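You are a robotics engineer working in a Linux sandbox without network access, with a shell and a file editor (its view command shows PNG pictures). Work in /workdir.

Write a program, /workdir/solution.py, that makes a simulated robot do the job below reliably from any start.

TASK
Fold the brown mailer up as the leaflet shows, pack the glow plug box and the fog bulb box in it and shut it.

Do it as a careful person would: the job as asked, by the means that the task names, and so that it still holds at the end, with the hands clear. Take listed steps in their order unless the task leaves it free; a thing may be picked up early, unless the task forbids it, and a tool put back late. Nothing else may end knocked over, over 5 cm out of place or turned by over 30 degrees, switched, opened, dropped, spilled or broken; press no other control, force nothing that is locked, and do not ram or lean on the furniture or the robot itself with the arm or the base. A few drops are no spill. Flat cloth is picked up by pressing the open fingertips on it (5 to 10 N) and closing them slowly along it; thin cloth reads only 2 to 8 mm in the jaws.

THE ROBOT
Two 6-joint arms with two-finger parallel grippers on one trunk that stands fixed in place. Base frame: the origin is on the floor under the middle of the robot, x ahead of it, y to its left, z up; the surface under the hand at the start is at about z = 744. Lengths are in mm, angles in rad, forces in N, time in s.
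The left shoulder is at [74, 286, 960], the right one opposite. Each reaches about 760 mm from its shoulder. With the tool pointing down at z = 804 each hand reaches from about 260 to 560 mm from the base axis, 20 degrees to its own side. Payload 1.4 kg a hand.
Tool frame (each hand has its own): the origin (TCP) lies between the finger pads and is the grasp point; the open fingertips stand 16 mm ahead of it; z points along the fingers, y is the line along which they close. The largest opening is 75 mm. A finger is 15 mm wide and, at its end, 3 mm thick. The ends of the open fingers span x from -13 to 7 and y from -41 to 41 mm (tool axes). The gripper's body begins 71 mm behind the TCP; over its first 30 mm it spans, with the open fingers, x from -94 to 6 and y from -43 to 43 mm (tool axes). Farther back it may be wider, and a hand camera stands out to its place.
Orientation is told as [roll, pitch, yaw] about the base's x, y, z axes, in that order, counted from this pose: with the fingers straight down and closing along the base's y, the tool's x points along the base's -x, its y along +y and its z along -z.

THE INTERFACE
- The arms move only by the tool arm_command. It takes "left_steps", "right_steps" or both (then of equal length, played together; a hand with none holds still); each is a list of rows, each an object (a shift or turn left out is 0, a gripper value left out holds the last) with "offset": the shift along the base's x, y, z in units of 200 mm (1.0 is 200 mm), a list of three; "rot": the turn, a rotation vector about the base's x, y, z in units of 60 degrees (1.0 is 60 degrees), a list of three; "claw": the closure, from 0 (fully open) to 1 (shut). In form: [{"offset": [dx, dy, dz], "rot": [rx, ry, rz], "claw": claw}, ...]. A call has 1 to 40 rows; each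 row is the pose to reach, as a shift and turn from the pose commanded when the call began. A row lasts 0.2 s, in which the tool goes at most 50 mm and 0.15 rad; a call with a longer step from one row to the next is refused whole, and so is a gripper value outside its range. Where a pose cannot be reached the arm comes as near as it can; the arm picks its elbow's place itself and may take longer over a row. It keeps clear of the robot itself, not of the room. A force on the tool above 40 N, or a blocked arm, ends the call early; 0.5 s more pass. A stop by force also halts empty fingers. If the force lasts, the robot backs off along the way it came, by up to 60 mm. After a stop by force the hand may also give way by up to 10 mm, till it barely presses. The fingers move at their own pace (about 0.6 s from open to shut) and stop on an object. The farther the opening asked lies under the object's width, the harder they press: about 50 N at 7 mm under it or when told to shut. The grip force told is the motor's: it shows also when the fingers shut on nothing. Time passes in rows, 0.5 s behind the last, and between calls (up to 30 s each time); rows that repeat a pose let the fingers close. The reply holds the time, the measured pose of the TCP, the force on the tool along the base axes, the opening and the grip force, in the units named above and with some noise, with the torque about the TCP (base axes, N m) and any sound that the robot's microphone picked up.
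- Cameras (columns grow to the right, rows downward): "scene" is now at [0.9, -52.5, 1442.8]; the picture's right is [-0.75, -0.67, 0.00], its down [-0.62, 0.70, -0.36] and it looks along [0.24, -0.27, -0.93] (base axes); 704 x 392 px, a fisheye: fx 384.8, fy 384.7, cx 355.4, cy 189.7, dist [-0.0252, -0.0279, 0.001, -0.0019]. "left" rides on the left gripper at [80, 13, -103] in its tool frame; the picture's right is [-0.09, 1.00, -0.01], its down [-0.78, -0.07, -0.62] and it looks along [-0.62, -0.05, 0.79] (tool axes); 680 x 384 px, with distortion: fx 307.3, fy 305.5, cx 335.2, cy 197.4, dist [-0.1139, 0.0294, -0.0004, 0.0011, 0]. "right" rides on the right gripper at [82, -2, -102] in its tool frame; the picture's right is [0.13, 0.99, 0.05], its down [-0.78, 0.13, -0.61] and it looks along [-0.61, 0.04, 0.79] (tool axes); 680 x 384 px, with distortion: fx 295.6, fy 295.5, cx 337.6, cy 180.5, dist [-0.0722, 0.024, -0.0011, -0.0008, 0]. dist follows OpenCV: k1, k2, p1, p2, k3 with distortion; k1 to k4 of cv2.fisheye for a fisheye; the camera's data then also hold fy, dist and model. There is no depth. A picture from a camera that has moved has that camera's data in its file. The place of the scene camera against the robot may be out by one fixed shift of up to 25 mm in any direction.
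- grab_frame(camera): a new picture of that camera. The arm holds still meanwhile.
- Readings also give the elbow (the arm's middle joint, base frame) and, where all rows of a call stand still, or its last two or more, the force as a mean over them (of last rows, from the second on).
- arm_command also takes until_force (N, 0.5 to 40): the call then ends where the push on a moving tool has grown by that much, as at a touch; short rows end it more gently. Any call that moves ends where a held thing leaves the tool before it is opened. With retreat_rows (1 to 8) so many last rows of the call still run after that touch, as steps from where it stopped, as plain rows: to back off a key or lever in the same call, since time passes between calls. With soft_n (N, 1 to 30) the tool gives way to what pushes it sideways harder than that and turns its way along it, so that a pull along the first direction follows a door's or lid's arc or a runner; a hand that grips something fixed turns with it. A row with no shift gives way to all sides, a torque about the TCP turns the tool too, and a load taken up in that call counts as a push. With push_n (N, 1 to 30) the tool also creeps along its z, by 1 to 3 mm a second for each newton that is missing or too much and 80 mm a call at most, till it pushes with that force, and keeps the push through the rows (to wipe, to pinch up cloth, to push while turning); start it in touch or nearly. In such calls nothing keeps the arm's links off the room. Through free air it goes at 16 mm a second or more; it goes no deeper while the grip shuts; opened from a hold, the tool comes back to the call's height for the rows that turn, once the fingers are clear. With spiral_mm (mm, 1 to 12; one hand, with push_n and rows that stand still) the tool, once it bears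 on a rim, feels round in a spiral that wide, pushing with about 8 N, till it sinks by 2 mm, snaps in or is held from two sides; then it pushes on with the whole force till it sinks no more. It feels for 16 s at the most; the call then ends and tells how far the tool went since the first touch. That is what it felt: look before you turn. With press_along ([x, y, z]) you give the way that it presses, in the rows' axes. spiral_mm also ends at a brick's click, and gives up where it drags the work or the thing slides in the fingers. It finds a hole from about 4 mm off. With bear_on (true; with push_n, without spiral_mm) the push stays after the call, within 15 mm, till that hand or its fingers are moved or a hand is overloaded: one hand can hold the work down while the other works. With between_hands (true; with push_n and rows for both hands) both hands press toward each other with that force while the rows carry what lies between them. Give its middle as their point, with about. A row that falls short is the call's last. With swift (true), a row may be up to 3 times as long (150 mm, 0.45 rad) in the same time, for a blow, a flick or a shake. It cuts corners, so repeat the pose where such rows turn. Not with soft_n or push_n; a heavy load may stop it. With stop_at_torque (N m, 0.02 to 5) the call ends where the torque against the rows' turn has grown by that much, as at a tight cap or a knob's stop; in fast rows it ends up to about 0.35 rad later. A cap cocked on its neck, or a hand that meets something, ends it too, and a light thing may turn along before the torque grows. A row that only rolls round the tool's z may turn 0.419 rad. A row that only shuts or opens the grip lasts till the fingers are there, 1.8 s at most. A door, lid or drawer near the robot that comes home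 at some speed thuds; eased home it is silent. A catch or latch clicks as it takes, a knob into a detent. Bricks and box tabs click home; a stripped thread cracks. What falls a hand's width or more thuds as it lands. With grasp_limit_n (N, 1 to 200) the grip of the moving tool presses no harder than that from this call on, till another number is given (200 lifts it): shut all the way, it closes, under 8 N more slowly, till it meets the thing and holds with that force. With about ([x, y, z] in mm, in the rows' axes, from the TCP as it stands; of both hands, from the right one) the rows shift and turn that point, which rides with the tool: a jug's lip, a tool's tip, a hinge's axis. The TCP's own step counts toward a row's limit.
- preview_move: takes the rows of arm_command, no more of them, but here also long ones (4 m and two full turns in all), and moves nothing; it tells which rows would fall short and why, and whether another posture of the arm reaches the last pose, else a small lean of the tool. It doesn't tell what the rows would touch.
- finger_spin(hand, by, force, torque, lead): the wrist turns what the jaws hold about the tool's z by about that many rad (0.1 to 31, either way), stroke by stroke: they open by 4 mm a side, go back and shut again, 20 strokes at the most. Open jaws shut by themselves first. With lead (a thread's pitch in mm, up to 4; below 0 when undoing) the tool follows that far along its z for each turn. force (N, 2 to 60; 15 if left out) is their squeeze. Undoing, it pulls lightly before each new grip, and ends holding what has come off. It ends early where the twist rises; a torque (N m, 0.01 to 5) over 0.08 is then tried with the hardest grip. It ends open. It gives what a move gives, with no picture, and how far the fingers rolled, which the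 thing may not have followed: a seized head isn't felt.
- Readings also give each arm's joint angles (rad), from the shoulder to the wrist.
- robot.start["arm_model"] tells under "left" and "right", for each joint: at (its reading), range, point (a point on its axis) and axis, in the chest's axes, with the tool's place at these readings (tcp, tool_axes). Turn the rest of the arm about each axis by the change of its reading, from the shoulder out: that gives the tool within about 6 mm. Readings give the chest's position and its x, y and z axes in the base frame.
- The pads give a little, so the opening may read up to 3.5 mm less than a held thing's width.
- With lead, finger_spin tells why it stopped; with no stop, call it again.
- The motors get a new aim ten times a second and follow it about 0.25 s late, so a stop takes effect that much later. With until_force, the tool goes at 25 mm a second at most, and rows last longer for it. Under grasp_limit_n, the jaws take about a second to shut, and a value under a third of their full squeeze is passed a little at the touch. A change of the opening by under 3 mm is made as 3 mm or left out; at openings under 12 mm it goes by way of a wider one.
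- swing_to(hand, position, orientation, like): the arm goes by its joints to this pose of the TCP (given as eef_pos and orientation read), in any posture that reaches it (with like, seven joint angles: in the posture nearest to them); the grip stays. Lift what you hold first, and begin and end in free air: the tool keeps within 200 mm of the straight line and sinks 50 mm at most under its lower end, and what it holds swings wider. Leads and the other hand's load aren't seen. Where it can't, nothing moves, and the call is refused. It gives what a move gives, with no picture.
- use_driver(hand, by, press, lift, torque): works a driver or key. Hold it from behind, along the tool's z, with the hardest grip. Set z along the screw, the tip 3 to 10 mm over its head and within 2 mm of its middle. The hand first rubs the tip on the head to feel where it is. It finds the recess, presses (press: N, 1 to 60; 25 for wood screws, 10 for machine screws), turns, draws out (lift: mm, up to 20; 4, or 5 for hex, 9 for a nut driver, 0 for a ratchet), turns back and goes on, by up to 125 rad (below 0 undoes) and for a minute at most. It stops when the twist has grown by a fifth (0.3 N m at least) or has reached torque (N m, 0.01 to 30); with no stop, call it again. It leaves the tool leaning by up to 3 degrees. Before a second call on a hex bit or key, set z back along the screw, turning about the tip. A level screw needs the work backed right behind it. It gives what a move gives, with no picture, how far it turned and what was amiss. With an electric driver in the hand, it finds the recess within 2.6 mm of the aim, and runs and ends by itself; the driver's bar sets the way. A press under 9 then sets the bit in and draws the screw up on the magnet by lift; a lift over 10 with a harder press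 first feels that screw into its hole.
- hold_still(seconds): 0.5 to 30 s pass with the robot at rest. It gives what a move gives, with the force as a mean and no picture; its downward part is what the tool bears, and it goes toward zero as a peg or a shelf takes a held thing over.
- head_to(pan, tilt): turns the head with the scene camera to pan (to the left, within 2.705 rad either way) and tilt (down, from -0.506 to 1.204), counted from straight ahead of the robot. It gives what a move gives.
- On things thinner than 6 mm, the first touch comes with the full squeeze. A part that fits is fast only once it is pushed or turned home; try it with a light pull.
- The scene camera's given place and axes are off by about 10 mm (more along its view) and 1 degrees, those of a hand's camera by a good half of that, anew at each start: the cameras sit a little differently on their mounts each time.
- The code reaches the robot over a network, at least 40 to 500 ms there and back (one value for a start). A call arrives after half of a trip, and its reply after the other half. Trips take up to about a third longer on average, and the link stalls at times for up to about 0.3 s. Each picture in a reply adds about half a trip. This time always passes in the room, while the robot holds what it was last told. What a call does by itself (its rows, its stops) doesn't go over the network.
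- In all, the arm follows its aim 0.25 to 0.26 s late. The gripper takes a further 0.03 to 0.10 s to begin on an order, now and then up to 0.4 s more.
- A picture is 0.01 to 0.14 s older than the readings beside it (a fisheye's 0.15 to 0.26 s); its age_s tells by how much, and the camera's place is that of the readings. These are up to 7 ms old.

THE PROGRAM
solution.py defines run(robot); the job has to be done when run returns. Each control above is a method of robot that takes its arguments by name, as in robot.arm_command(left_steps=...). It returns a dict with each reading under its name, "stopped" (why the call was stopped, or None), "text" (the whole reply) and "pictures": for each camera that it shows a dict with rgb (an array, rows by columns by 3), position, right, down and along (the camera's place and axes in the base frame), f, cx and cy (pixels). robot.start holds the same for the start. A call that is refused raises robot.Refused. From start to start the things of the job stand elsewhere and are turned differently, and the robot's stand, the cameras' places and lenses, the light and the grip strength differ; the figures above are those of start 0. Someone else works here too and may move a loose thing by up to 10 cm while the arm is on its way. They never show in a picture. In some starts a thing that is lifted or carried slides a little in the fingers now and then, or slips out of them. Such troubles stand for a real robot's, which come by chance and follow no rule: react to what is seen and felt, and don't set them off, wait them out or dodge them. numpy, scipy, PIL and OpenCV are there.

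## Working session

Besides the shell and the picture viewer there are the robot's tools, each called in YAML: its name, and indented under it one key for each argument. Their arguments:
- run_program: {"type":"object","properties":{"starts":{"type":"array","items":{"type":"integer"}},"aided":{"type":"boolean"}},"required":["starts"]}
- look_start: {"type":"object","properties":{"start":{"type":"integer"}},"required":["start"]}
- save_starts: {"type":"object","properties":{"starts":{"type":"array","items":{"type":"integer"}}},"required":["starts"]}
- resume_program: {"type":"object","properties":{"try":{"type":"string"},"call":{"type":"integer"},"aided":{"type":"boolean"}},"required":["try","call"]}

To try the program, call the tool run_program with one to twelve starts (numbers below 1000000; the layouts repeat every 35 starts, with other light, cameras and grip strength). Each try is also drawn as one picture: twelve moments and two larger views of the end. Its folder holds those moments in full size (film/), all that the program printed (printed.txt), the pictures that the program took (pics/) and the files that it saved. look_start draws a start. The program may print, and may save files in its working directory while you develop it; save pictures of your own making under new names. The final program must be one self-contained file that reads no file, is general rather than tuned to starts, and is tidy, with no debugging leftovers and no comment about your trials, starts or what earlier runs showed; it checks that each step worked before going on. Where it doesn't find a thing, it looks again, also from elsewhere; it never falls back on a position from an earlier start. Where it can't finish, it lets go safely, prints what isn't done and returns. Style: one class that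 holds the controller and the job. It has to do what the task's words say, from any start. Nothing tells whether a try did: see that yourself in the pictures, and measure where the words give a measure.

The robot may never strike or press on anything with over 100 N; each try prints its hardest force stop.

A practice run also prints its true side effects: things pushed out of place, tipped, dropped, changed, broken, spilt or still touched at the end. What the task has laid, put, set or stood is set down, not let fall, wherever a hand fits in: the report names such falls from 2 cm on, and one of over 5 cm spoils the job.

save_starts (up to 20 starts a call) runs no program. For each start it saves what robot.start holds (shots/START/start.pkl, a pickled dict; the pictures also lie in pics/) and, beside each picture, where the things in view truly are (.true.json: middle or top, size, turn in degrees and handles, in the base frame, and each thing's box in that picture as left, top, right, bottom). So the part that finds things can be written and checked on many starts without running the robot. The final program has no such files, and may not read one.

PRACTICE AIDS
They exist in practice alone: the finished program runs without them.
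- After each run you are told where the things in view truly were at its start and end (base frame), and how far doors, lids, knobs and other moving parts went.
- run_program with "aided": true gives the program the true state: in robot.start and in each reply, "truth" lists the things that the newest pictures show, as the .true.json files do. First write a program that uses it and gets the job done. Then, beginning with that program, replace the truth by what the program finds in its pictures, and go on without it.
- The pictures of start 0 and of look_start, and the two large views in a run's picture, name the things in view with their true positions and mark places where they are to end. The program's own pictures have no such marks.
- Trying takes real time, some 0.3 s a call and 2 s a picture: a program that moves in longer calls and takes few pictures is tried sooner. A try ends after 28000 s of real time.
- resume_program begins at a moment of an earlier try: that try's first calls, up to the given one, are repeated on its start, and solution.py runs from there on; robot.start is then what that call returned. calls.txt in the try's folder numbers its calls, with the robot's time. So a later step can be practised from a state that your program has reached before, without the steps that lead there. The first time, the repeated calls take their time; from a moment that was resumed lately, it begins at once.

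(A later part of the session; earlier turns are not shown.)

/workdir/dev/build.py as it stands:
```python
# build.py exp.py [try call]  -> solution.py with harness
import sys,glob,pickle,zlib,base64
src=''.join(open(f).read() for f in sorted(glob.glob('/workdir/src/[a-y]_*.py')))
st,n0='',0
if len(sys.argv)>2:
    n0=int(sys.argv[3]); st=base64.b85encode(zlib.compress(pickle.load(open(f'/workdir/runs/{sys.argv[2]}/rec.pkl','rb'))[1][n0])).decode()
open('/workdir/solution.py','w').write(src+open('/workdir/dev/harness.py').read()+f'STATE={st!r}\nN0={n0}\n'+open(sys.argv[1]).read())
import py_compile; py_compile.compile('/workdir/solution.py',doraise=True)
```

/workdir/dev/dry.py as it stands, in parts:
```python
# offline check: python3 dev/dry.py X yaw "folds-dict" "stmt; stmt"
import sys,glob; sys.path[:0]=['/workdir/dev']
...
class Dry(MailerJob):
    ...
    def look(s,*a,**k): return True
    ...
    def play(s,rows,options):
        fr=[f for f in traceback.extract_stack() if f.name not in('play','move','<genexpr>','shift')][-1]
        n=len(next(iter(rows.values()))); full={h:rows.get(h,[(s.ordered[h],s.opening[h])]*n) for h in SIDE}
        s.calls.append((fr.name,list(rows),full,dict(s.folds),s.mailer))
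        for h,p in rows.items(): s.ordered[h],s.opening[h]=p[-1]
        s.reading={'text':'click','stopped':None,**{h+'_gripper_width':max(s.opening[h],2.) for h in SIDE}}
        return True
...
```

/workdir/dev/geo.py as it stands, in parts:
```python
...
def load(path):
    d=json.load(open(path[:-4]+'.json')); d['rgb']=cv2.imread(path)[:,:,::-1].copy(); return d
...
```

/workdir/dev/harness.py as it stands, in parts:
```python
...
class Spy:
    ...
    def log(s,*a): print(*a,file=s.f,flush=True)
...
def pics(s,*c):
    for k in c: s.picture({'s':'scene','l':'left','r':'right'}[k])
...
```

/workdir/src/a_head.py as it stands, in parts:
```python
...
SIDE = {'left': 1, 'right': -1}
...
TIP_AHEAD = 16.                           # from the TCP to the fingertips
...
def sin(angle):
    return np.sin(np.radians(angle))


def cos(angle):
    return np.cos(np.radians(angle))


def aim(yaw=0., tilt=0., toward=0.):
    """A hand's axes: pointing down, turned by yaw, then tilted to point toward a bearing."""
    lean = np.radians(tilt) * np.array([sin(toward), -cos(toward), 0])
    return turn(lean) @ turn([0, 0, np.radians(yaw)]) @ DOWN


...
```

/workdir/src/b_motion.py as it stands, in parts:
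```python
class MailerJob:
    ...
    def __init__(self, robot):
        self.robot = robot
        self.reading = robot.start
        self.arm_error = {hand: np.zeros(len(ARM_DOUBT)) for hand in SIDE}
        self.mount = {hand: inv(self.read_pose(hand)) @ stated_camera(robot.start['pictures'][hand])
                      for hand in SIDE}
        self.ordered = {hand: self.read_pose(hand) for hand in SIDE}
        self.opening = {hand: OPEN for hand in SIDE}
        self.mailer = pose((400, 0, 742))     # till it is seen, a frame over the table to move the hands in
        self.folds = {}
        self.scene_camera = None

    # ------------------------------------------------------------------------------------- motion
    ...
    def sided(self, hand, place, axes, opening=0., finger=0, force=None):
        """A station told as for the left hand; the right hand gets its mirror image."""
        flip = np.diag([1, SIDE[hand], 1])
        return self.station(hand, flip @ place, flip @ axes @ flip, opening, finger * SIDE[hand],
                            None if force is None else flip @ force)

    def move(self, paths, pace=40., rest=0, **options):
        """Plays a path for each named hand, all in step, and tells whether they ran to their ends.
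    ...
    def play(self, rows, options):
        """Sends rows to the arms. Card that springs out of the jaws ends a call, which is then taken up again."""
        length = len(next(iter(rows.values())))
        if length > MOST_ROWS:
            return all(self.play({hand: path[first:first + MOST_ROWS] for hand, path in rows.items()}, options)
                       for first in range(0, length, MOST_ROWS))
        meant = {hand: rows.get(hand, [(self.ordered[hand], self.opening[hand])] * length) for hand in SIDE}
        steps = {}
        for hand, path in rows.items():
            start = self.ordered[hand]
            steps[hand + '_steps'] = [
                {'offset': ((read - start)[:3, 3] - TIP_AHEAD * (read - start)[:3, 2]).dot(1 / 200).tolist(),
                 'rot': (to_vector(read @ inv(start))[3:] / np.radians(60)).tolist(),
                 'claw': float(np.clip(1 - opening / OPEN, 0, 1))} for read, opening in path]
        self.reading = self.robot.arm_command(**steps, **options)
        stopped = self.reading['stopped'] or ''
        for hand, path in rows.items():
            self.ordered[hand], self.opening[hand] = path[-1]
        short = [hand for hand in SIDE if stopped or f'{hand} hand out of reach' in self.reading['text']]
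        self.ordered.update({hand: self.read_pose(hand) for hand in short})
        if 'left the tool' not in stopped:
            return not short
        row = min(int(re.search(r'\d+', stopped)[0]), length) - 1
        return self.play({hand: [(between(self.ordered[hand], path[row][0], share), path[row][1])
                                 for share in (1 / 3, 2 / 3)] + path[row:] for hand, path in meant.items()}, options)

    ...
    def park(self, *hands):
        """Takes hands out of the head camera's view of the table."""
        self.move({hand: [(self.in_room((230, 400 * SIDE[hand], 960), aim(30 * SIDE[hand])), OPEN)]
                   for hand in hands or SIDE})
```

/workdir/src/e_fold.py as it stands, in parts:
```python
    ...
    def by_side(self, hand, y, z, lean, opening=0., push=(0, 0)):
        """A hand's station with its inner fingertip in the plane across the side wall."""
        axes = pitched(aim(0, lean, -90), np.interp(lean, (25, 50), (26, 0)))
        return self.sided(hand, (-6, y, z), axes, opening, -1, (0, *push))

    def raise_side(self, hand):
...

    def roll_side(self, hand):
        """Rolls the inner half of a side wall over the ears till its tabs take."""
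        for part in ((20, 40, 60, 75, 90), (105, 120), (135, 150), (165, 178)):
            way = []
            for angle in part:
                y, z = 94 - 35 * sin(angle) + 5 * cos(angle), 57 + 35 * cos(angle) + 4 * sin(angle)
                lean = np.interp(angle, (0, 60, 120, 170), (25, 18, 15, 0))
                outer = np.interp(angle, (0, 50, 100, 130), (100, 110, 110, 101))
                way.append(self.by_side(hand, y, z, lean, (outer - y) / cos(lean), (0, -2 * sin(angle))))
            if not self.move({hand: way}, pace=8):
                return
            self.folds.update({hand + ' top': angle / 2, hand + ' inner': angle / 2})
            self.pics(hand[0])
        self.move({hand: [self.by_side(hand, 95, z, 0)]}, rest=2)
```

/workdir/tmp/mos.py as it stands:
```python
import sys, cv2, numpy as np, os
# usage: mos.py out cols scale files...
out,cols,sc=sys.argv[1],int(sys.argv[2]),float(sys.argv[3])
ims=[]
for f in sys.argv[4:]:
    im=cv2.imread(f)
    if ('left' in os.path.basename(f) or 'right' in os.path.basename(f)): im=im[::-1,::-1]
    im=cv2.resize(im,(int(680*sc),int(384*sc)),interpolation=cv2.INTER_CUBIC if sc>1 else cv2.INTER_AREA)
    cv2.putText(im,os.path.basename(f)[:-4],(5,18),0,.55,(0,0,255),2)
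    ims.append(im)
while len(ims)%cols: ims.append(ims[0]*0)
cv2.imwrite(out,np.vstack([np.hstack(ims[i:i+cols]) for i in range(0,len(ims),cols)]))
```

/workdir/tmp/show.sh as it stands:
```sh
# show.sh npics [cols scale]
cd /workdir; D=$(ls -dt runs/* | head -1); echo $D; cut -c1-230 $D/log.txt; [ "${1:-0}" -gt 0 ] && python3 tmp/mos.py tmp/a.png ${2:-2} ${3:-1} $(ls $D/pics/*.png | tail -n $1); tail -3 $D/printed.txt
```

View /workdir/tmp/a.png

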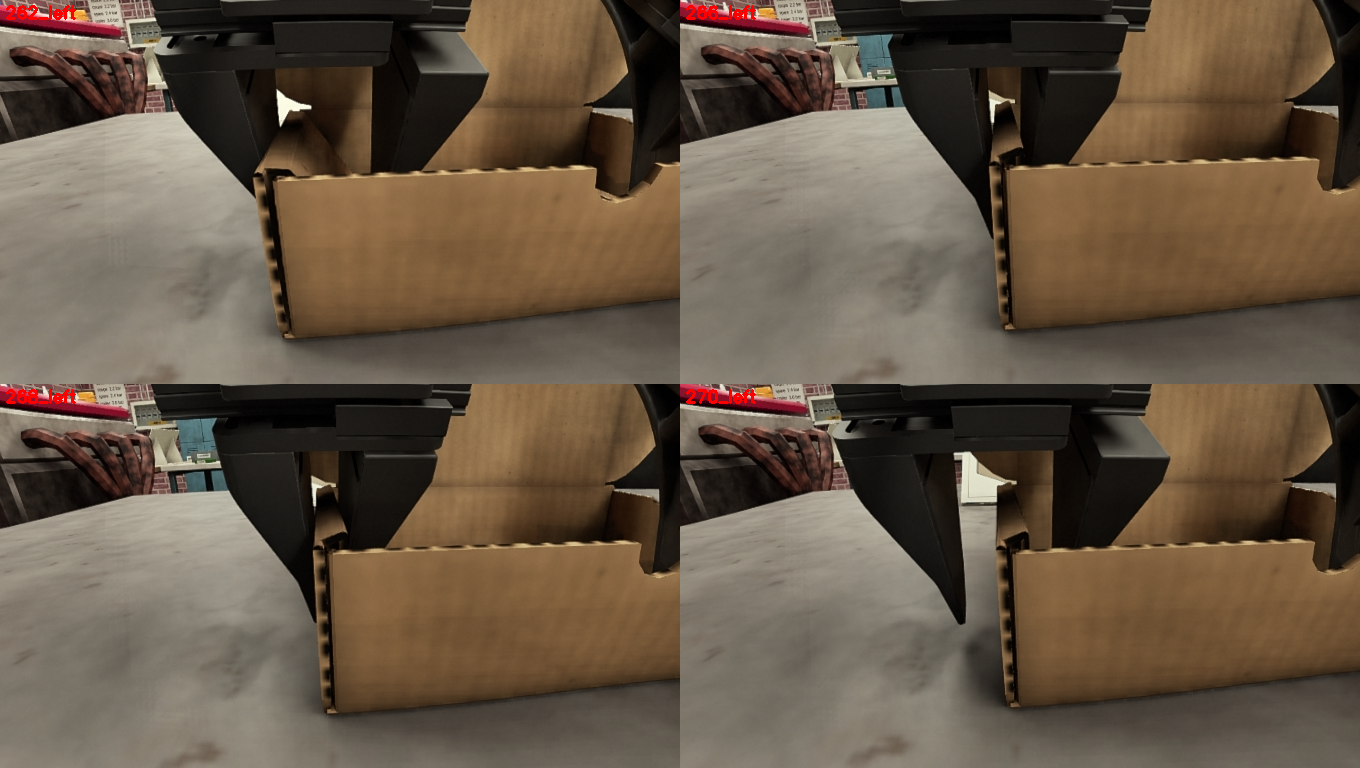

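```bash
cd /workdir; cat > tmp/e.py <<'E'
SHOW=['left','wall']
class Dev(MailerJob):
    def main(s):
        h='left'; R=aim(-70,14,-30)
        P=lambda z,F=0: s.sided(h,(-8,94,z),R,0,force=(0,0,-F))
        s.move({h:[s.by_side(h,75,70,0,40),P(72)]},pace=20)
        for F in (4,8,14,22):
            s.move({h:[P(57,F)]},pace=6,rest=1)
        s.move({h:[P(57),P(80)]},pace=10); s.pics('l')
E
python3 dev/build.py tmp/e.py 053_start10 211
```

```text
(no output)
```

resume_program:
  try: "053_start10"
  call: 211
  aided: true

```text
start 10: the program ran to its end; ended at 510 s after 7 calls; force stops 0; side effects: pk mailer is still touched; pk mailer right front ear is still touched; pk mailer right back ear is still touched; pk mailer right side is still touched; picture: runs/054_start10/film.png
truly, at the start (base frame, mm): brown mailer middle [429.0, -73.0, 749.0], turned -90.0 degrees; glow plug box middle [341.0, -331.0, 760.0], turned 115.0 degrees; brown mailer inside top [433.0, -73.0, 751.0], turned -90.0 degrees; fog bulb box middle [407.0, 386.0, 761.0], turned -118.0 degrees; brown mailer right front ear middle [348.0, -193.0, 749.0], turned to -0.0 degrees (shut 90.0, open 0.0); brown mailer left front ear middle [347.0, 46.0, 749.0], turned to -0.0 degrees (shut 90.0, open 0.0); brown mailer right outer wall middle [430.0, -198.0, 749.0], turned to -0.0 degrees (shut 90.0, open 0.0); brown mailer right wall top middle [430.0, -228.0, 749.0], turned to 0.0 degrees (shut 90.0, open 0.0); brown mailer right inner wall middle [430.0, -258.0, 749.0], turned to 0.0 degrees (shut 90.0, open 0.0); brown mailer left inner wall middle [429.0, 111.0, 749.0], turned to 0.0 degrees (shut 90.0, open 0.0); brown mailer left wall top middle [429.0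, 81.0, 749.0], turned to 0.0 degrees (shut 90.0, open 0.0); brown mailer left outer wall middle [429.0, 52.0, 749.0], turned to -0.0 degrees (shut 90.0, open 0.0); brown mailer front wall middle [347.0, -74.0, 749.0], turned to 0.0 degrees (shut 90.0, open 0.0); brown mailer right back ear middle [511.0, -193.0, 749.0], turned to 0.0 degrees (shut 90.0, open 0.0); brown mailer left back ear middle [511.0, 46.0, 749.0], turned to 0.0 degrees (shut 90.0, open 0.0); brown mailer back wall middle [512.0, -73.0, 749.0], turned to -0.0 degrees (shut 90.0, open 0.0)
truly, at the end (base frame, mm): brown mailer middle [427.0, 9.0, 749.0], turned -85.0 degrees; glow plug box middle [341.0, -331.0, 760.0], turned 115.0 degrees; brown mailer inside top [431.0, 9.0, 751.0], turned -85.0 degrees; fog bulb box middle [407.0, 386.0, 761.0], turned -118.0 degrees; brown mailer right front ear middle [402.0, -89.0, 776.0], turned to 90.0 degrees (shut 90.0, open 0.0); brown mailer right back ear middle [469.0, -82.0, 776.0], turned to 90.1 degrees (shut 90.0, open 0.0); brown mailer right outer wall middle [438.0, -116.0, 750.0], turned to 0.9 degrees (shut 90.0, open 0.0); brown mailer left wall top middle [418.0, 104.0, 804.0], turned to 69.6 degrees (shut 90.0, open 0.0); brown mailer right wall top middle [441.0, -145.0, 750.0], turned to 0.6 degrees (shut 90.0, open 0.0); brown mailer left inner wall middle [418.0, 100.0, 779.0], turned to 108.6 degrees (shut 90.0, open 0.0); brown mailer left outer wall middle [418.0, 107.0, 776.0], turned to 89.8 degrees (shut 90.0, open 0.0); brown mailer left front ear middle [384.0, 100.0, 776.0], turned to 89.5 degrees (shut 90.0, open 0.0); brown mailer left lid wing middle [478.0, 120.0, 858.0], turned to 0.2 degrees (shut 90.0, open 0.0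); brown mailer right inner wall middle [444.0, -174.0, 751.0], turned to -0.0 degrees (shut 90.0, open 0.0); brown mailer right lid wing middle [498.0, -91.0, 858.0], turned to 0.0 degrees (shut 90.0, open 0.0); brown mailer front wall middle [369.0, 3.0, 775.0], turned to 86.1 degrees (shut 90.0, open 0.0)
truly, parts that move: brown mailer right front ear turns from 90 (shut) to 0 (open) degrees: -0 at the start, -0 to 90 on the way, 90 at the end; brown mailer left front ear turns from 90 (shut) to 0 (open) degrees: -0 at the start, -0 to 89.6 on the way, 89.5 at the end; brown mailer right outer wall turns from 90 (shut) to 0 (open) degrees: -0 at the start, -0 to 1 on the way, 0.9 at the end; brown mailer right wall top turns from 90 (shut) to 0 (open) degrees: 0 at the start, 0 to 0.6 on the way, 0.6 at the end; brown mailer right inner wall turns from 90 (shut) to 0 (open) degrees: 0 at the start, 0 to 0 on the way, -0 at the end; brown mailer left inner wall turns from 90 (shut) to 0 (open) degrees: 0 at the start, 0 to 110.1 on the way, 108.6 at the end; brown mailer left wall top turns from 90 (shut) to 0 (open) degrees: 0 at the start, 0 to 97.9 on the way, 69.6 at the end; brown mailer left outer wall turns from 90 (shut) to 0 (open) degrees: -0 at the start, -0 to 90.1 on the way, 89.8 at the end
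```

```bash
cd /workdir && sh tmp/show.sh 1 1 1
```

```text
runs/054_start10
212 l(-8 95 74) e(1.1 1.3 1.1) F(-2 2 1) w0 M(-7 -3 2|-0/0) F=86 lfe=90 liw=109 low=90 lwt=70
213 l(-13 96 55) e(0.9 2.1 2.6) F(-1 1 5) w0 M(-7 -3 2|-0/0) F=86 lfe=90 liw=109 low=90 lwt=70
214 l(-17 97 52) e(5.3 1.8 5.2) F(-0 1 9) w0 M(-7 -3 2|-0/0) F=86 lfe=90 liw=109 low=90 lwt=70
215 l(-24 99 47) e(11.9 0.6 9.0) F(-1 1 17) w0 M(-7 -3 2|-0/0) F=86 lfe=90 liw=109 low=90 lwt=70
216 l(-33 101 41) e(19.1 -1.1 13.7) F(0 1 24) w0 M(-7 -3 2|-0/0) F=86 lfe=90 liw=108 low=90 lwt=70
217 l(-8 95 82) e(-0.2 0.7 -2.3) F(0 -0 -1) w0 M(-7 -3 2|-0/0) F=86 lfe=90 liw=109 low=90 lwt=70
t= 509.7
```

```bash
cd /workdir && python3 - <<'E'
import pickle,json,glob
for d in ('053','054'):
    r=pickle.load(open(f'runs/{d}_start10/rec.pkl','rb'))[0]
    ks=set()
    for c in r: ks|=set(c)
    print(ks-set(r[0]), [c['n'] for c in r if 'click' in c['text'] or 'sound' in c['text']])
r=pickle.load(open(f'runs/053_start10/rec.pkl','rb'))[0]
print([l[:40] for l in r[2]['text'].split('\n')][:4])
t=json.load(open(glob.glob('shots/10/pics/*scene.true.json')[0]))
t=t if isinstance(t,list) else t.get('things',t)
for x in t:
    if any(k in x['name'] for k in ('left inner','left wall top','left outer')) or x['name']=='brown mailer': print(x)
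E
ls tmp/*.png start0/pics runs/054_start10/film | head -60
```

```text
{'left_mean force', 'taken', 'stopped in row 6 (left hand)', "right joints allow a turn about the tool's z of", 'right_mean force'} []
{'taken'} []
['time_s: 491.2', 'left_eef_pos: [407.6, 100.3, 771.9]', 'left_orientation: [-0.023, -0.484, 0.176', 'left_wrist_force: [0.8, 1.3, 0.0]']
{'name': 'brown mailer', 'centre': [429.0, -73.0, 749.0], 'size': [196.0, 113.0, 3.0], 'yaw': -90.0, 'tilt': 0, 'foot_top_z': [748.0, 751.0], 'box': [310, 350, 417, 408]}
{'name': 'brown mailer left inner wall', 'centre': [429.0, 111.0, 749.0], 'handles': [[429.0, 129.0, 749.0]], 'moves': 'turns', 'axis': [1.0, 0.0, 0.0], 'pivot': [429.0, 85.0, 749.0], 'now': 0.0, 'shut_open': [90.0, 0.0], 'box': [250, 361, 282, 408]}
{'name': 'brown mailer left wall top', 'centre': [429.0, 81.0, 749.0], 'moves': 'turns', 'axis': [1.0, 0.0, 0.0], 'pivot': [429.0, 78.0, 749.0], 'now': 0.0, 'shut_open': [90.0, 0.0]}
{'name': 'brown mailer left outer wall', 'centre': [429.0, 52.0, 749.0], 'moves': 'turns', 'axis': [1.0, 0.0, 0.0], 'pivot': [429.0, 25.0, 749.0], 'now': -0.0, 'shut_open': [90.0, 0.0], 'box': [282, 358, 312, 411]}
tmp/a.png
tmp/b.png
tmp/f_10_10_left.png
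tmp/f_10_11_right.png
tmp/f_10_13_left.png
tmp/f_10_14_right.png
tmp/f_10_16_left.png
tmp/f_10_17_right.png
tmp/f_10_19_left.png
tmp/f_10_20_right.png
tmp/f_10_22_left.png
tmp/f_10_23_right.png
tmp/f_10_25_left.png
tmp/f_10_26_right.png
tmp/f_10_28_left.png
tmp/f_10_29_right.png
tmp/f_10_31_left.png
tmp/f_10_32_right.png
tmp/f_10_34_left.png
tmp/f_10_35_right.png
tmp/f_10_37_left.png
tmp/f_10_38_right.png
tmp/f_10_3_scene.png
tmp/f_10_40_left.png
tmp/f_10_41_right.png
tmp/f_10_43_left.png
tmp/f_10_44_right.png
tmp/f_10_4_left.png
tmp/f_10_5_right.png
tmp/f_10_7_left.png
tmp/f_10_8_right.png
tmp/f_16_10_left.png
tmp/f_16_11_right.png
tmp/f_16_13_left.png
tmp/f_16_14_right.png
tmp/f_16_16_left.png
tmp/f_16_17_right.png
tmp/f_16_19_left.png
tmp/f_16_20_right.png
tmp/f_16_22_left.png
tmp/f_16_23_right.png
tmp/f_16_25_left.png
tmp/f_16_26_right.png
tmp/f_16_28_left.png
tmp/f_16_29_right.png
tmp/f_16_31_left.png
tmp/f_16_32_right.png
tmp/f_16_34_left.png
tmp/f_16_35_right.png
tmp/f_16_37_left.png
tmp/f_16_38_right.png
tmp/f_16_3_scene.png
tmp/f_16_40_left.png
tmp/f_16_41_right.png
tmp/f_16_43_left.png
tmp/f_16_44_right.png
tmp/f_16_4_left.png
tmp/f_16_5_right.png
tmp/f_16_7_left.png
tmp/f_16_8_right.png
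```

View /workdir/runs/054_start10/film.png

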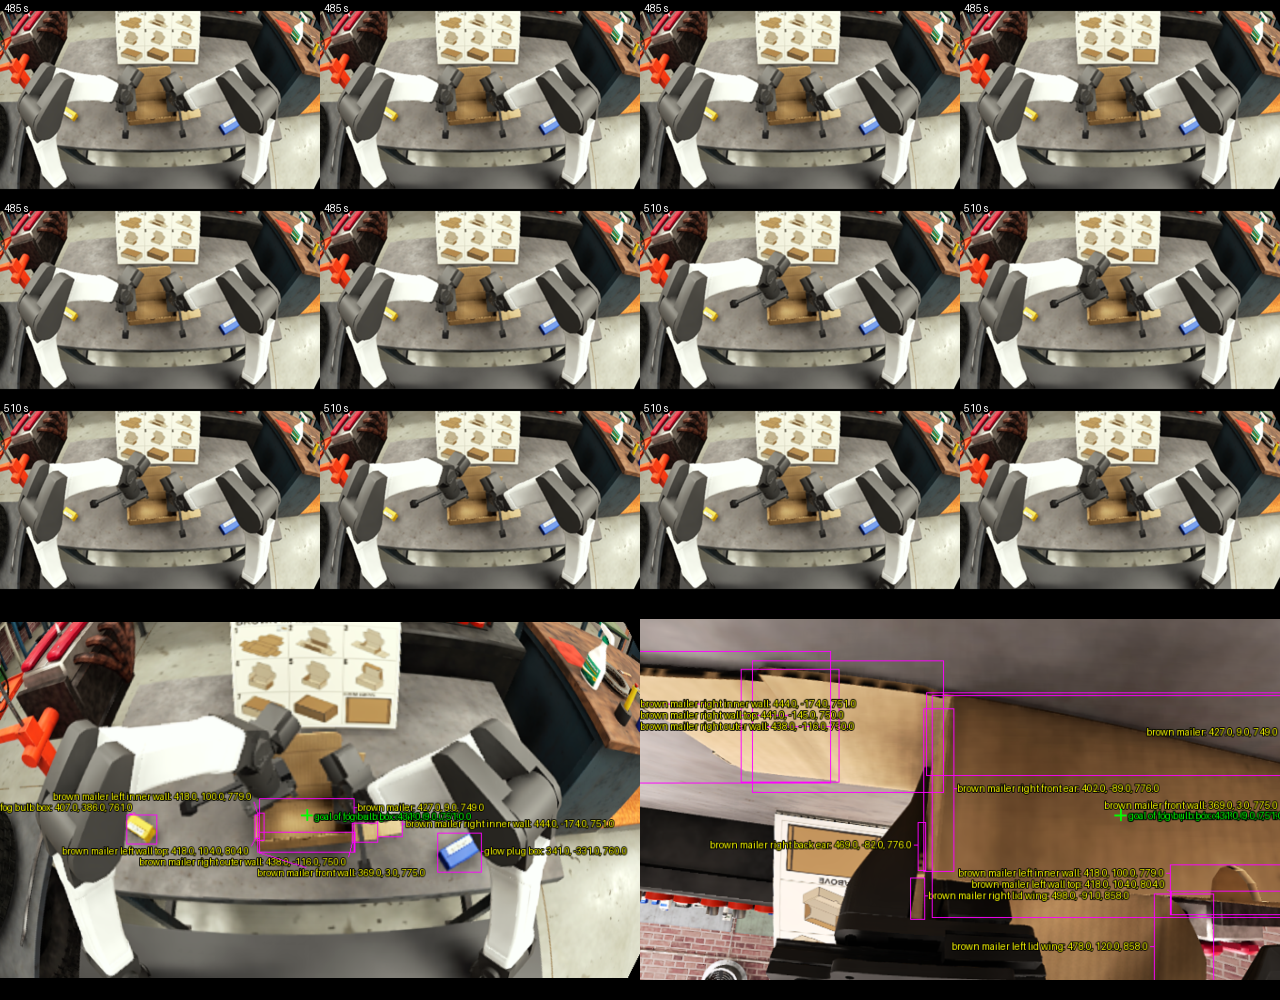

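```bash
cd /workdir && rm tmp/f_1*; cat > tmp/e.py <<'E'
SHOW=['left','wall']
class Dev(MailerJob):
    def main(s):
        h='left'; R=aim(-70,8,0)
        P=lambda z,F=0: s.sided(h,(-8,87,z),R,0,force=(0,0,-F))
        def view():
            s.move({h:[s.sided(h,(10,90,70),aim(50,0,0),70)]},rest=1); s.pics('l')
        view()
        s.move({h:[P(72)]},pace=30)
        for F in (4,14,26):
            s.move({h:[P(57,F)]},pace=6,rest=1)
        s.pics('l')
        s.move({h:[P(57),P(80)]},pace=10)
        view()
        s.move({h:[s.by_side(h,78,70,0,34),s.by_side(h,78,10,0,34),s.by_side(h,95,10,0)]},pace=20,rest=2)
        for l in (-6,-12,0): s.move({h:[s.by_side(h,95,10,l,push=(0,-8))]},pace=10,rest=1)
        s.move({h:[s.by_side(h,78,10,0,34),s.by_side(h,78,70,0,34)]},pace=20)
        view()
E
python3 dev/build.py tmp/e.py 054_start10 217
```

```text
(no output)
```

resume_program:
  try: "054_start10"
  call: 217
  aided: true

```text
start 10: the program ran to its end; ended at 547 s after 17 calls; force stops 0; side effects: pk mailer is still touched; pk mailer right front ear is still touched; pk mailer right back ear is still touched; pk mailer left dust is still touched; picture: runs/055_start10/film.png
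truly, at the start (base frame, mm): brown mailer middle [429.0, -73.0, 749.0], turned -90.0 degrees; glow plug box middle [341.0, -331.0, 760.0], turned 115.0 degrees; brown mailer inside top [433.0, -73.0, 751.0], turned -90.0 degrees; fog bulb box middle [407.0, 386.0, 761.0], turned -118.0 degrees; brown mailer right front ear middle [348.0, -193.0, 749.0], turned to -0.0 degrees (shut 90.0, open 0.0); brown mailer left front ear middle [347.0, 46.0, 749.0], turned to -0.0 degrees (shut 90.0, open 0.0); brown mailer right outer wall middle [430.0, -198.0, 749.0], turned to -0.0 degrees (shut 90.0, open 0.0); brown mailer right wall top middle [430.0, -228.0, 749.0], turned to 0.0 degrees (shut 90.0, open 0.0); brown mailer right inner wall middle [430.0, -258.0, 749.0], turned to 0.0 degrees (shut 90.0, open 0.0); brown mailer left inner wall middle [429.0, 111.0, 749.0], turned to 0.0 degrees (shut 90.0, open 0.0); brown mailer left wall top middle [429.0, 81.0, 749.0], turned to 0.0 degrees (shut 90.0, open 0.0); brown mailer left outer wall middle [429.0, 52.0, 749.0], turned to -0.0 degrees (shut 90.0, open 0.0); brown mailer front wall middle [347.0, -74.0, 749.0], turned to 0.0 degrees (shut 90.0, open 0.0); brown mailer right back ear middle [511.0, -193.0, 749.0], turned to 0.0 degrees (shut 90.0, open 0.0); brown mailer left back ear middle [511.0, 46.0, 749.0], turned to 0.0 degrees (shut 90.0, open 0.0); brown mailer back wall middle [512.0, -73.0, 749.0], turned to -0.0 degrees (shut 90.0, open 0.0)
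truly, at the end (base frame, mm): brown mailer middle [432.0, 9.0, 749.0], turned -86.0 degrees; glow plug box middle [341.0, -331.0, 760.0], turned 115.0 degrees; brown mailer inside top [436.0, 9.0, 751.0], turned -86.0 degrees; fog bulb box middle [407.0, 386.0, 761.0], turned -118.0 degrees; brown mailer left wall top middle [426.0, 104.0, 802.0], turned to 88.4 degrees (shut 90.0, open 0.0); brown mailer right front ear middle [405.0, -88.0, 776.0], turned to 89.9 degrees (shut 90.0, open 0.0); brown mailer right outer wall middle [441.0, -116.0, 750.0], turned to 0.9 degrees (shut 90.0, open 0.0); brown mailer right back ear middle [472.0, -84.0, 776.0], turned to 90.1 degrees (shut 90.0, open 0.0); brown mailer left inner wall middle [426.0, 100.0, 776.0], turned to 90.9 degrees (shut 90.0, open 0.0); brown mailer left outer wall middle [426.0, 107.0, 776.0], turned to 89.4 degrees (shut 90.0, open 0.0); brown mailer right wall top middle [443.0, -146.0, 750.0], turned to 0.6 degrees (shut 90.0, open 0.0); brown mailer left front ear middle [392.0, 101.0, 776.0], turned to 89.4 degrees (shut 90.0, open 0.0); brown mailer left lid wing middle [510.0, 120.0, 852.0], turned to -6.2 degrees (shut 90.0, open 0.0); brown mailer right inner wall middle [445.0, -175.0, 751.0], turned to -0.0 degrees (shut 90.0, open 0.0); brown mailer front wall middle [374.0, 5.0, 775.0], turned to 86.1 degrees (shut 90.0, open 0.0); brown mailer back wall middle [490.0, 13.0, 776.0], turned to 86.5 degrees (shut 90.0, open 0.0)
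truly, parts that move: brown mailer right front ear turns from 90 (shut) to 0 (open) degrees: -0 at the start, -0 to 90 on the way, 89.9 at the end; brown mailer left front ear turns from 90 (shut) to 0 (open) degrees: -0 at the start, -0 to 90 on the way, 89.4 at the end; brown mailer right outer wall turns from 90 (shut) to 0 (open) degrees: -0 at the start, -0 to 0.9 on the way, 0.9 at the end; brown mailer right wall top turns from 90 (shut) to 0 (open) degrees: 0 at the start, 0 to 0.6 on the way, 0.6 at the end; brown mailer right inner wall turns from 90 (shut) to 0 (open) degrees: 0 at the start, 0 to 0 on the way, -0 at the end; brown mailer left inner wall turns from 90 (shut) to 0 (open) degrees: 0 at the start, 0 to 111.6 on the way, 90.9 at the end; brown mailer left wall top turns from 90 (shut) to 0 (open) degrees: 0 at the start, 0 to 90 on the way, 88.4 at the end; brown mailer left outer wall turns from 90 (shut) to 0 (open) degrees: -0 at the start, -0 to 90.5 on the way, 89.4 at the end
```

```bash
cd /workdir && sh tmp/show.sh 4 2 1.3
```

```text
runs/055_start10
218 l(9 89 70) e(1.6 0.0 -0.4) F(0 -2 2) w70 M(-5 -2 2|-1/0) B=86 F=86 lfe=90 liw=108 llw=-8 low=90 lwt=70
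220 l(-9 88 73) e(-2.3 1.6 -1.6) F(2 -2 -0) w0 M(-3 -2 2|-2/0) B=86 F=86 lfe=90 liw=108 low=90 lwt=70
221 l(-11 87 54) e(0.5 2.1 4.5) F(-3 1 6) w0 M(-3 -2 2|-2/0) B=86 F=86 lfe=90 liw=108 low=90 lwt=70
222 l(-18 85 46) e(6.7 5.4 10.9) F(0 -2 19) w0 M(-3 -2 2|-2/0) B=86 F=86 lfe=90 liw=108 low=90 lwt=70
223 l(-26 82 37) e(12.3 9.7 17.8) F(1 -2 29) w0 M(-3 -2 2|-2/0) B=86 F=86 lfe=90 liw=108 low=90 lwt=70
225 l(-9 88 81) e(-0.2 2.0 -2.4) F(-0 0 -1) w0 M(-3 -2 2|-2/0) B=86 F=86 lfe=90 liw=108 low=90 lwt=70
226 l(9 89 70) e(-6.1 2.0 -1.0) F(1 -3 0) w70 M(-3 -1 2|-2/0) B=86 F=86 lfe=90 liw=108 llw=-7 low=90 lwt=70
228 l(-7 95 13) e(2.0 2.7 6.7) F(-3 2 19) w9 M(-2 -2 2|-2/0) B=86 F=86 lfe=90 liw=112 low=90 lwt=68
229 l(-19 98 6) e(11.8 0.1 12.2) F(-3 7 24) w11 M(-2 -2 2|-2/0) B=86 F=86 lfe=90 liw=102 low=90 lwt=78
230 l(-17 94 6) e(8.7 2.9 11.6) F(-4 9 23) w15 M(-2 -4 2|-1/0) B=86 F=86 lfe=90 liw=91 low=90 lwt=90 !! heard: click, click
231 l(-20 101 5) e(13.6 -4.1 11.4) F(-0 0 21) w9 M(-2 -4 2|-1/0) B=86 F=86 lfe=90 liw=91 low=90 lwt=90
232 l(-7 95 73) e(-0.8 1.5 -3.1) F(0 0 -1) w34 M(-2 -3 2|-1/0) B=86 F=86 lfe=89 liw=91 low=89 lwt=88
233 l(9 89 70) e(2.0 -0.0 1.8) F(-4 0 2) w70 M(-2 -3 2|-1/0) B=86 F=86 lfe=89 liw=91 llw=-6 low=89 lwt=88
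t= 546.5
```

View /workdir/tmp/a.png

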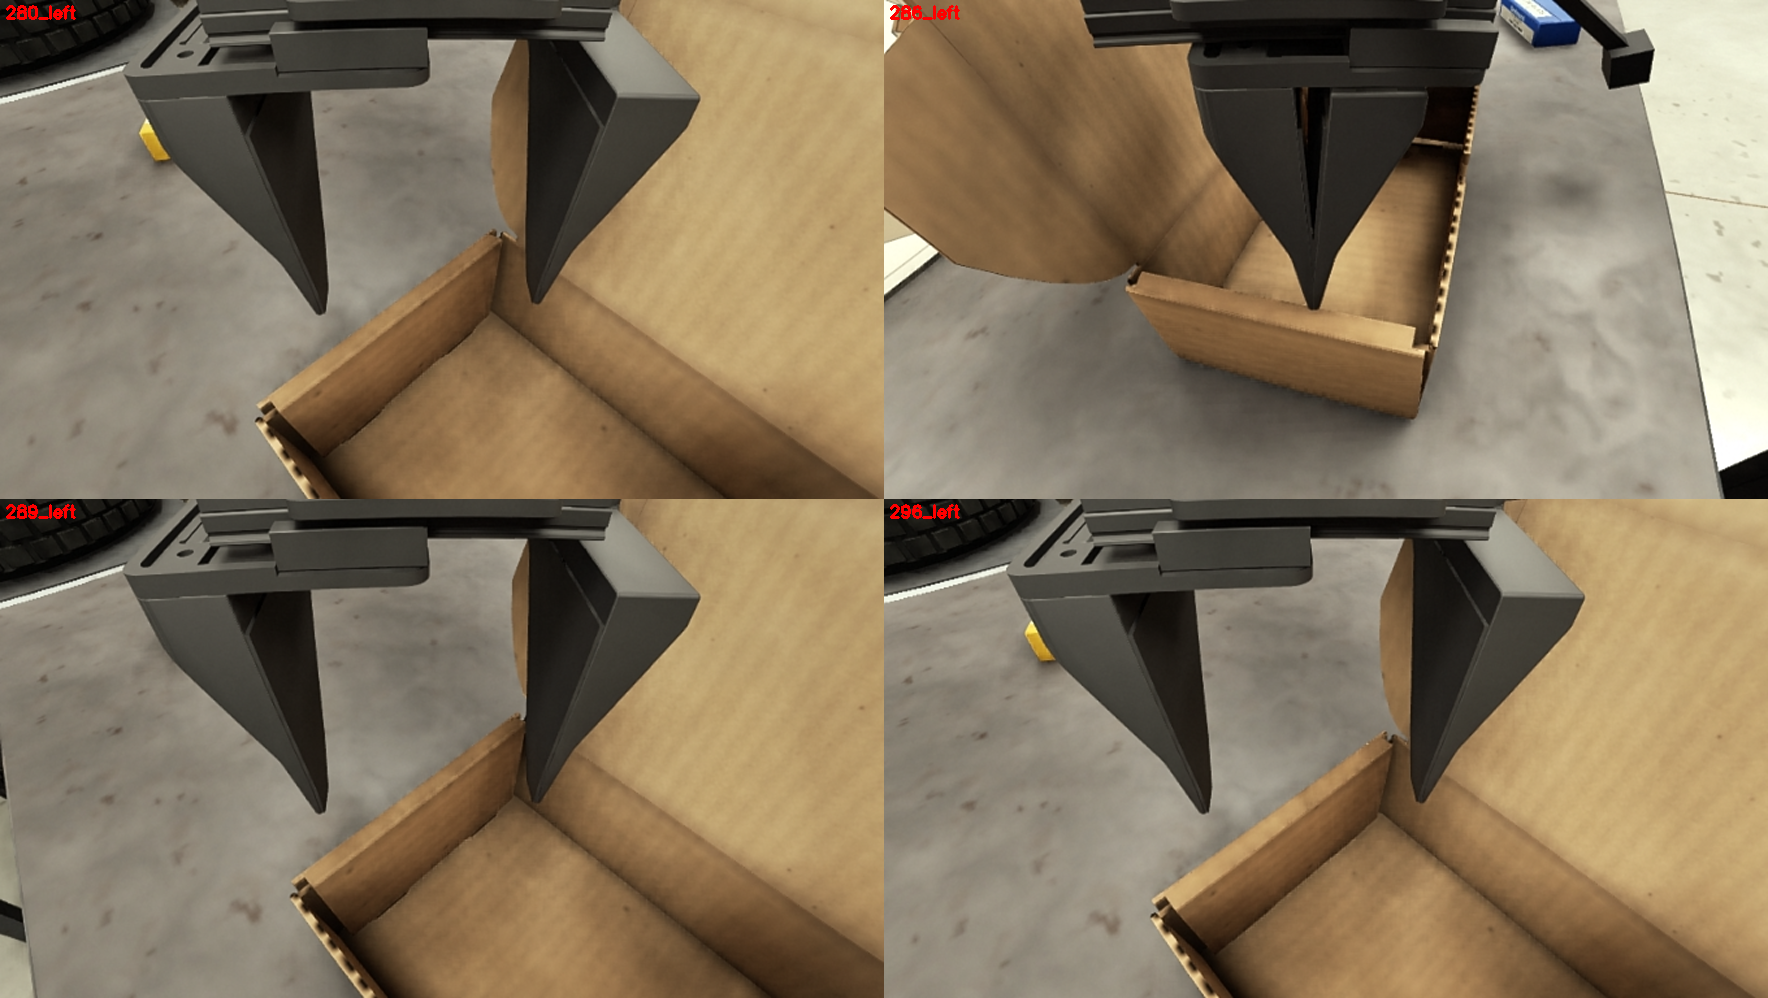

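```bash
cd /workdir; cut -c1-200 runs/050_start10/log.txt
```

```text
186 r(-7 -95 30) e(5.7 0.9 0.7) F(-0 0 0) w8 M(-5 -0 3|0/0) B=81 F=88 rbe=90 rfe=90 riw=123 row=90 rwt=57
188 r(-7 -95 30) e(5.6 0.9 0.7) F(1 0 1) w8 M(-5 -0 3|0/0) B=81 F=88 rbe=90 rfe=90 riw=122 row=90 rwt=57
189 r(-7 -90 33) e(3.9 0.4 -0.5) F(1 1 -1) w30 M(-5 -1 3|0/0) B=81 F=88 rbe=89 rfe=89 riw=100 row=88 rwt=53
190 r(-7 -95 41) e(1.6 -0.6 -1.0) F(1 1 -0) w8 M(-6 -2 3|-1/0) B=82 F=88 rbe=90 rfe=90 riw=123 row=91 rwt=56
192 r(-7 -90 41) e(1.6 0.2 1.4) F(-2 -2 1) w30 M(-6 -2 3|-1/1) B=81 F=88 rbe=89 rfe=89 riw=92 row=86 rwt=48
t= 463.0
```

```bash
cd /workdir && cat > tmp/e.py <<'E'
SHOW=['right','wall']
class Dev(MailerJob):
    def main(s):
        h='right'
        for k in range(2):
            s.move({h:[s.by_side(h,86,26,0,16),s.by_side(h,86,9,0,16)]},pace=10,rest=1)
            s.move({h:[s.by_side(h,95,9,0)]},pace=10,rest=1)
            for l in (-6,-12,-17,0):
                s.move({h:[s.by_side(h,95,9,l,push=(0,-8))]},pace=10,rest=1)
        s.move({h:[s.by_side(h,78,10,0,34),s.by_side(h,78,70,0,34)]},pace=20)
E
python3 dev/build.py tmp/e.py 050_start10 186
```

```text
(no output)
```

resume_program:
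  try: "050_start10"
  call: 186
  aided: true

```text
start 10: the program ran to its end; ended at 476 s after 13 calls; force stops 1, the hardest at 40 N; side effects: pk mailer front is still touched; pk mailer right inner is still touched; picture: runs/056_start10/film.png
truly, at the start (base frame, mm): brown mailer middle [429.0, -73.0, 749.0], turned -90.0 degrees; glow plug box middle [341.0, -331.0, 760.0], turned 115.0 degrees; brown mailer inside top [433.0, -73.0, 751.0], turned -90.0 degrees; fog bulb box middle [407.0, 386.0, 761.0], turned -118.0 degrees; brown mailer right front ear middle [348.0, -193.0, 749.0], turned to -0.0 degrees (shut 90.0, open 0.0); brown mailer left front ear middle [347.0, 46.0, 749.0], turned to -0.0 degrees (shut 90.0, open 0.0); brown mailer right outer wall middle [430.0, -198.0, 749.0], turned to -0.0 degrees (shut 90.0, open 0.0); brown mailer right wall top middle [430.0, -228.0, 749.0], turned to 0.0 degrees (shut 90.0, open 0.0); brown mailer right inner wall middle [430.0, -258.0, 749.0], turned to 0.0 degrees (shut 90.0, open 0.0); brown mailer left inner wall middle [429.0, 111.0, 749.0], turned to 0.0 degrees (shut 90.0, open 0.0); brown mailer left wall top middle [429.0, 81.0, 749.0], turned to 0.0 degrees (shut 90.0, open 0.0); brown mailer left outer wall middle [429.0, 52.0, 749.0], turned to -0.0 degrees (shut 90.0, open 0.0); brown mailer front wall middle [347.0, -74.0, 749.0], turned to 0.0 degrees (shut 90.0, open 0.0); brown mailer right back ear middle [511.0, -193.0, 749.0], turned to 0.0 degrees (shut 90.0, open 0.0); brown mailer left back ear middle [511.0, 46.0, 749.0], turned to 0.0 degrees (shut 90.0, open 0.0); brown mailer back wall middle [512.0, -73.0, 749.0], turned to -0.0 degrees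 (shut 90.0, open 0.0)
truly, at the end (base frame, mm): brown mailer middle [428.0, 5.0, 752.0], turned -86.0 degrees; glow plug box middle [341.0, -331.0, 760.0], turned 115.0 degrees; brown mailer inside top [432.0, 6.0, 754.0], turned -86.0 degrees; fog bulb box middle [407.0, 386.0, 761.0], turned -118.0 degrees; brown mailer right inner wall middle [435.0, -78.0, 811.0], turned to 70.0 degrees (shut 90.0, open 0.0); brown mailer right wall top middle [437.0, -106.0, 809.0], turned to 39.1 degrees (shut 90.0, open 0.0); brown mailer left front ear middle [379.0, 114.0, 776.0], turned to 46.2 degrees (shut 90.0, open 0.0); brown mailer right front ear middle [402.0, -92.0, 782.0], turned to 87.3 degrees (shut 90.0, open 0.0); brown mailer right outer wall middle [436.0, -100.0, 781.0], turned to 72.8 degrees (shut 90.0, open 0.0); brown mailer front wall middle [370.0, 1.0, 779.0], turned to 86.9 degrees (shut 90.0, open 0.0); brown mailer right back ear middle [472.0, -88.0, 784.0], turned to 85.2 degrees (shut 90.0, open 0.0); brown mailer left outer wall middle [418.0, 130.0, 750.0], turned to 1.6 degrees (shut 90.0, open 0.0); brown mailer right lid wing middle [511.0, -92.0, 862.0], turned to 0.0 degrees (shut 90.0, open 0.0); brown mailer left back ear middle [457.0, 109.0, 778.0], turned to 77.8 degrees (shut 90.0, open 0.0); brown mailer left wall top middle [416.0, 160.0, 750.0], turned to 1.3 degrees (shut 90.0, open 0.0); brown mailer back wall middle [489.0, 11.0, 778.0], turned to 79.9 degrees (shut 90.0, open 0.0)
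truly, parts that move: brown mailer right front ear turns from 90 (shut) to 0 (open) degrees: -0 at the start, -0 to 160.5 on the way, 87.3 at the end; brown mailer left front ear turns from 90 (shut) to 0 (open) degrees: -0 at the start, -0 to 52.4 on the way, 46.2 at the end; brown mailer right outer wall turns from 90 (shut) to 0 (open) degrees: -0 at the start, -0.1 to 90.6 on the way, 72.8 at the end; brown mailer right wall top turns from 90 (shut) to 0 (open) degrees: 0 at the start, 0 to 71.7 on the way, 39.1 at the end; brown mailer right inner wall turns from 90 (shut) to 0 (open) degrees: 0 at the start, 0 to 122.6 on the way, 70 at the end; brown mailer left inner wall turns from 90 (shut) to 0 (open) degrees: 0 at the start, 0 to 0 on the way, -0 at the end; brown mailer left wall top turns from 90 (shut) to 0 (open) degrees: 0 at the start, 0 to 1.5 on the way, 1.3 at the end; brown mailer left outer wall turns from 90 (shut) to 0 (open) degrees: -0 at the start, -0.1 to 6.6 on the way, 1.6 at the end
```

```bash
cd /workdir && sh tmp/show.sh
```

```text
runs/056_start10
187 r(-7 -94 12) e(3.8 0.9 2.6) F(-0 1 3) w16 M(-6 -2 3|-1/1) B=81 F=88 rbe=90 rfe=90 riw=114 row=90 rwt=57
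188 r(-7 -95 12) e(3.6 0.0 2.2) F(0 -1 4) w8 M(-5 -1 3|-1/0) B=82 F=88 rbe=90 rfe=90 riw=120 row=90 rwt=59
189 r(-21 -97 3) e(14.7 5.0 8.9) F(-2 -7 12) w9 M(-4 0 3|-1/0) B=82 F=88 rbe=90 rfe=90 riw=117 row=90 rwt=63
190 r(-19 -94 4) e(13.1 5.3 8.2) F(-2 -12 12) w13 M(-3 5 2|-2/0) B=82 F=88 rbe=90 rfe=90 riw=113 row=90 rwt=67
191 r(-18 -92 3) e(10.4 1.6 7.9) F(-4 -13 13) w17 M(-3 5 2|-2/0) B=82 F=88 rbe=90 rfe=90 riw=110 row=91 rwt=71
192 r(-22 -100 3) e(16.7 8.4 8.2) F(2 5 8) w8 M(-5 4 2|-1/0) B=82 F=88 rbe=90 rfe=90 riw=120 row=90 rwt=59
193 r(-7 -94 12) e(0.1 0.4 1.2) F(-1 0 2) w16 M(-5 -3 5|-1/1) B=82 F=87 rbe=90 rfe=90 riw=114 row=90 rwt=59
194 r(-7 -95 12) e(0.4 -1.2 0.8) F(-1 1 -1) w8 M(-5 -3 5|-1/1) B=82 F=88 rbe=90 rfe=90 riw=118 row=90 rwt=62
195 r(-21 -97 3) e(11.2 6.1 5.5) F(0 -4 7) w9 M(-4 1 3|-2/0) B=82 F=88 rbe=90 rfe=90 riw=115 row=90 rwt=64
196 r(-19 -94 4) e(11.2 5.6 6.5) F(-2 -12 11) w12 M(-2 5 4|-2/1) B=82 F=88 rbe=90 rfe=90 riw=110 row=91 rwt=70
197 r(-18 -92 3) e(7.3 3.3 6.5) F(-6 -16 12) w16 M(-3 6 4|-3/1) B=83 F=88 rbe=90 rfe=90 riw=108 row=91 rwt=72
198 r(-22 -100 3) e(12.7 6.3 4.7) F(1 4 4) w8 M(-6 2 3|-1/0) B=83 F=87 rbe=90 rfe=90 riw=120 row=90 rwt=60
199 r(-7 -95 73) e(-1.5 -2.0 -2.7) F(0 -0 -1) w34 M(-5 -7 5|-2/2) B=80 F=87 low=2 rbe=86 rfe=88 riw=70 row=75 rwt=39
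t= 475.7
```

```bash
cd /workdir; python3 - <<'E'
s=open('src/e_fold.py').read()
a=s.index("    def roll_side")
s=s[:a]+'''    def roll_side(self, hand):
        """Rolls the inner half of a side wall over the ears, and tells whether its tabs clicked into the floor.

        The jaws squeeze the two halves together down at the tabs, then lean, which drives the inner half down."""
        way = []
        for angle in range(20, 141, 15):
            y, z = 94 - 35 * sin(angle) + 5 * cos(angle), 57 + 35 * cos(angle) + 4 * sin(angle)
            lean = np.interp(angle, (0, 60, 110, 140), (25, 18, 15, 8))
            outer = np.interp(angle, (0, 50, 100, 130), (100, 110, 110, 101))
            way.append(self.by_side(hand, min(y, 63), z, lean, (outer - min(y, 63)) / cos(lean), (0, -2 * sin(angle))))
        self.move({hand: way}, pace=8)
        self.clicks = 0
        for lean in (-13, -17, -20):
            self.move({hand: [self.by_side(hand, y, 7, 0, 101 - y) for y in (63, 63, 63, 70, 77, 84)]
                       + [self.by_side(hand, 95, 7, 0)]}, pace=8, rest=1)
            self.move({hand: [self.by_side(hand, 95, 7, step, push=(0, -9)) for step in (0, lean, lean, 0)]}, pace=6)
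            if self.clicks > 1:
                break
        self.folds.update({hand + ' top': 90, hand + ' inner': 90})
        return self.clicks > 1

    def by_ears(self, hand, place, opening=0., push=0.):
        """A hand's station astride the gap between the two ears on its side."""
        axes = aim(0, 36, 0)
        return self.sided(hand, place + TIP_AHEAD * axes[:, 2], axes, opening, force=(0, 0, -push))

    def pinch_ears(self, hand):
        """Draws both ears of a side down, which sets front and back wall upright, and keeps hold of them."""
        self.move({hand: [self.by_side(hand, 200, 130, 25)] + [self.by_ears(hand, (1, 97, z), 40) for z in (105, 65)]})
        self.move({hand: [self.by_ears(hand, (1, 99, 21), 40)] * 2 + [self.by_ears(hand, (1, 95, 21))]},
                  pace=14, rest=5, grasp_limit_n=12)
        self.move({hand: [self.by_ears(hand, (-1, 95, 13), push=18)]}, pace=6, rest=2)
        self.move({hand: [self.by_ears(hand, (-1, 95, 13), push=6)]}, rest=2, grasp_limit_n=200)
'''
open('src/e_fold.py','w').write(s)
s=open('src/b_motion.py').read()
s=s.replace("        stopped = self.reading['stopped'] or ''\n","        self.clicks += self.reading['text'].count('click')\n        stopped = self.reading['stopped'] or ''\n")
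s=s.replace("        self.folds = {}\n","        self.folds = {}\n        self.clicks = 0\n")
open('src/b_motion.py','w').write(s)
s=open('dev/harness.py').read()
s+="MailerJob.clicks=0\n"
open('dev/harness.py','w').write(s)
s=open('dev/dry.py').read()
s=s.replace("        s.reading={'text'","        s.clicks=2; s.reading={'text'")
open('dev/dry.py','w').write(s)
E
cat > tmp/e.py <<'E'
SHOW=['right','wall','lid']
class Dev(MailerJob):
    def main(s):
        h='right'; s.look()
        s.move({'left':[s.by_side('left',95,7,0,push=(0,-6))]},pace=6)
        s.move({h:[s.by_ears(h,(1,99,z),30) for z in (21,21,65,105)]+[s.by_side(h,200,130,25)]},pace=25); s.look()
        s.raise_side(h); s.look()
        log(s.roll_side(h))
        s.move({k:[s.by_side(k,78,z,0,34) for z in (10,10,75)]+[s.by_side(k,200,130,25)] for k in SIDE},pace=25)
        s.park(); s.look(); s.pics('l','r')
E
python3 dev/build.py tmp/e.py 055_start10 231
```

```text
(no output)
```

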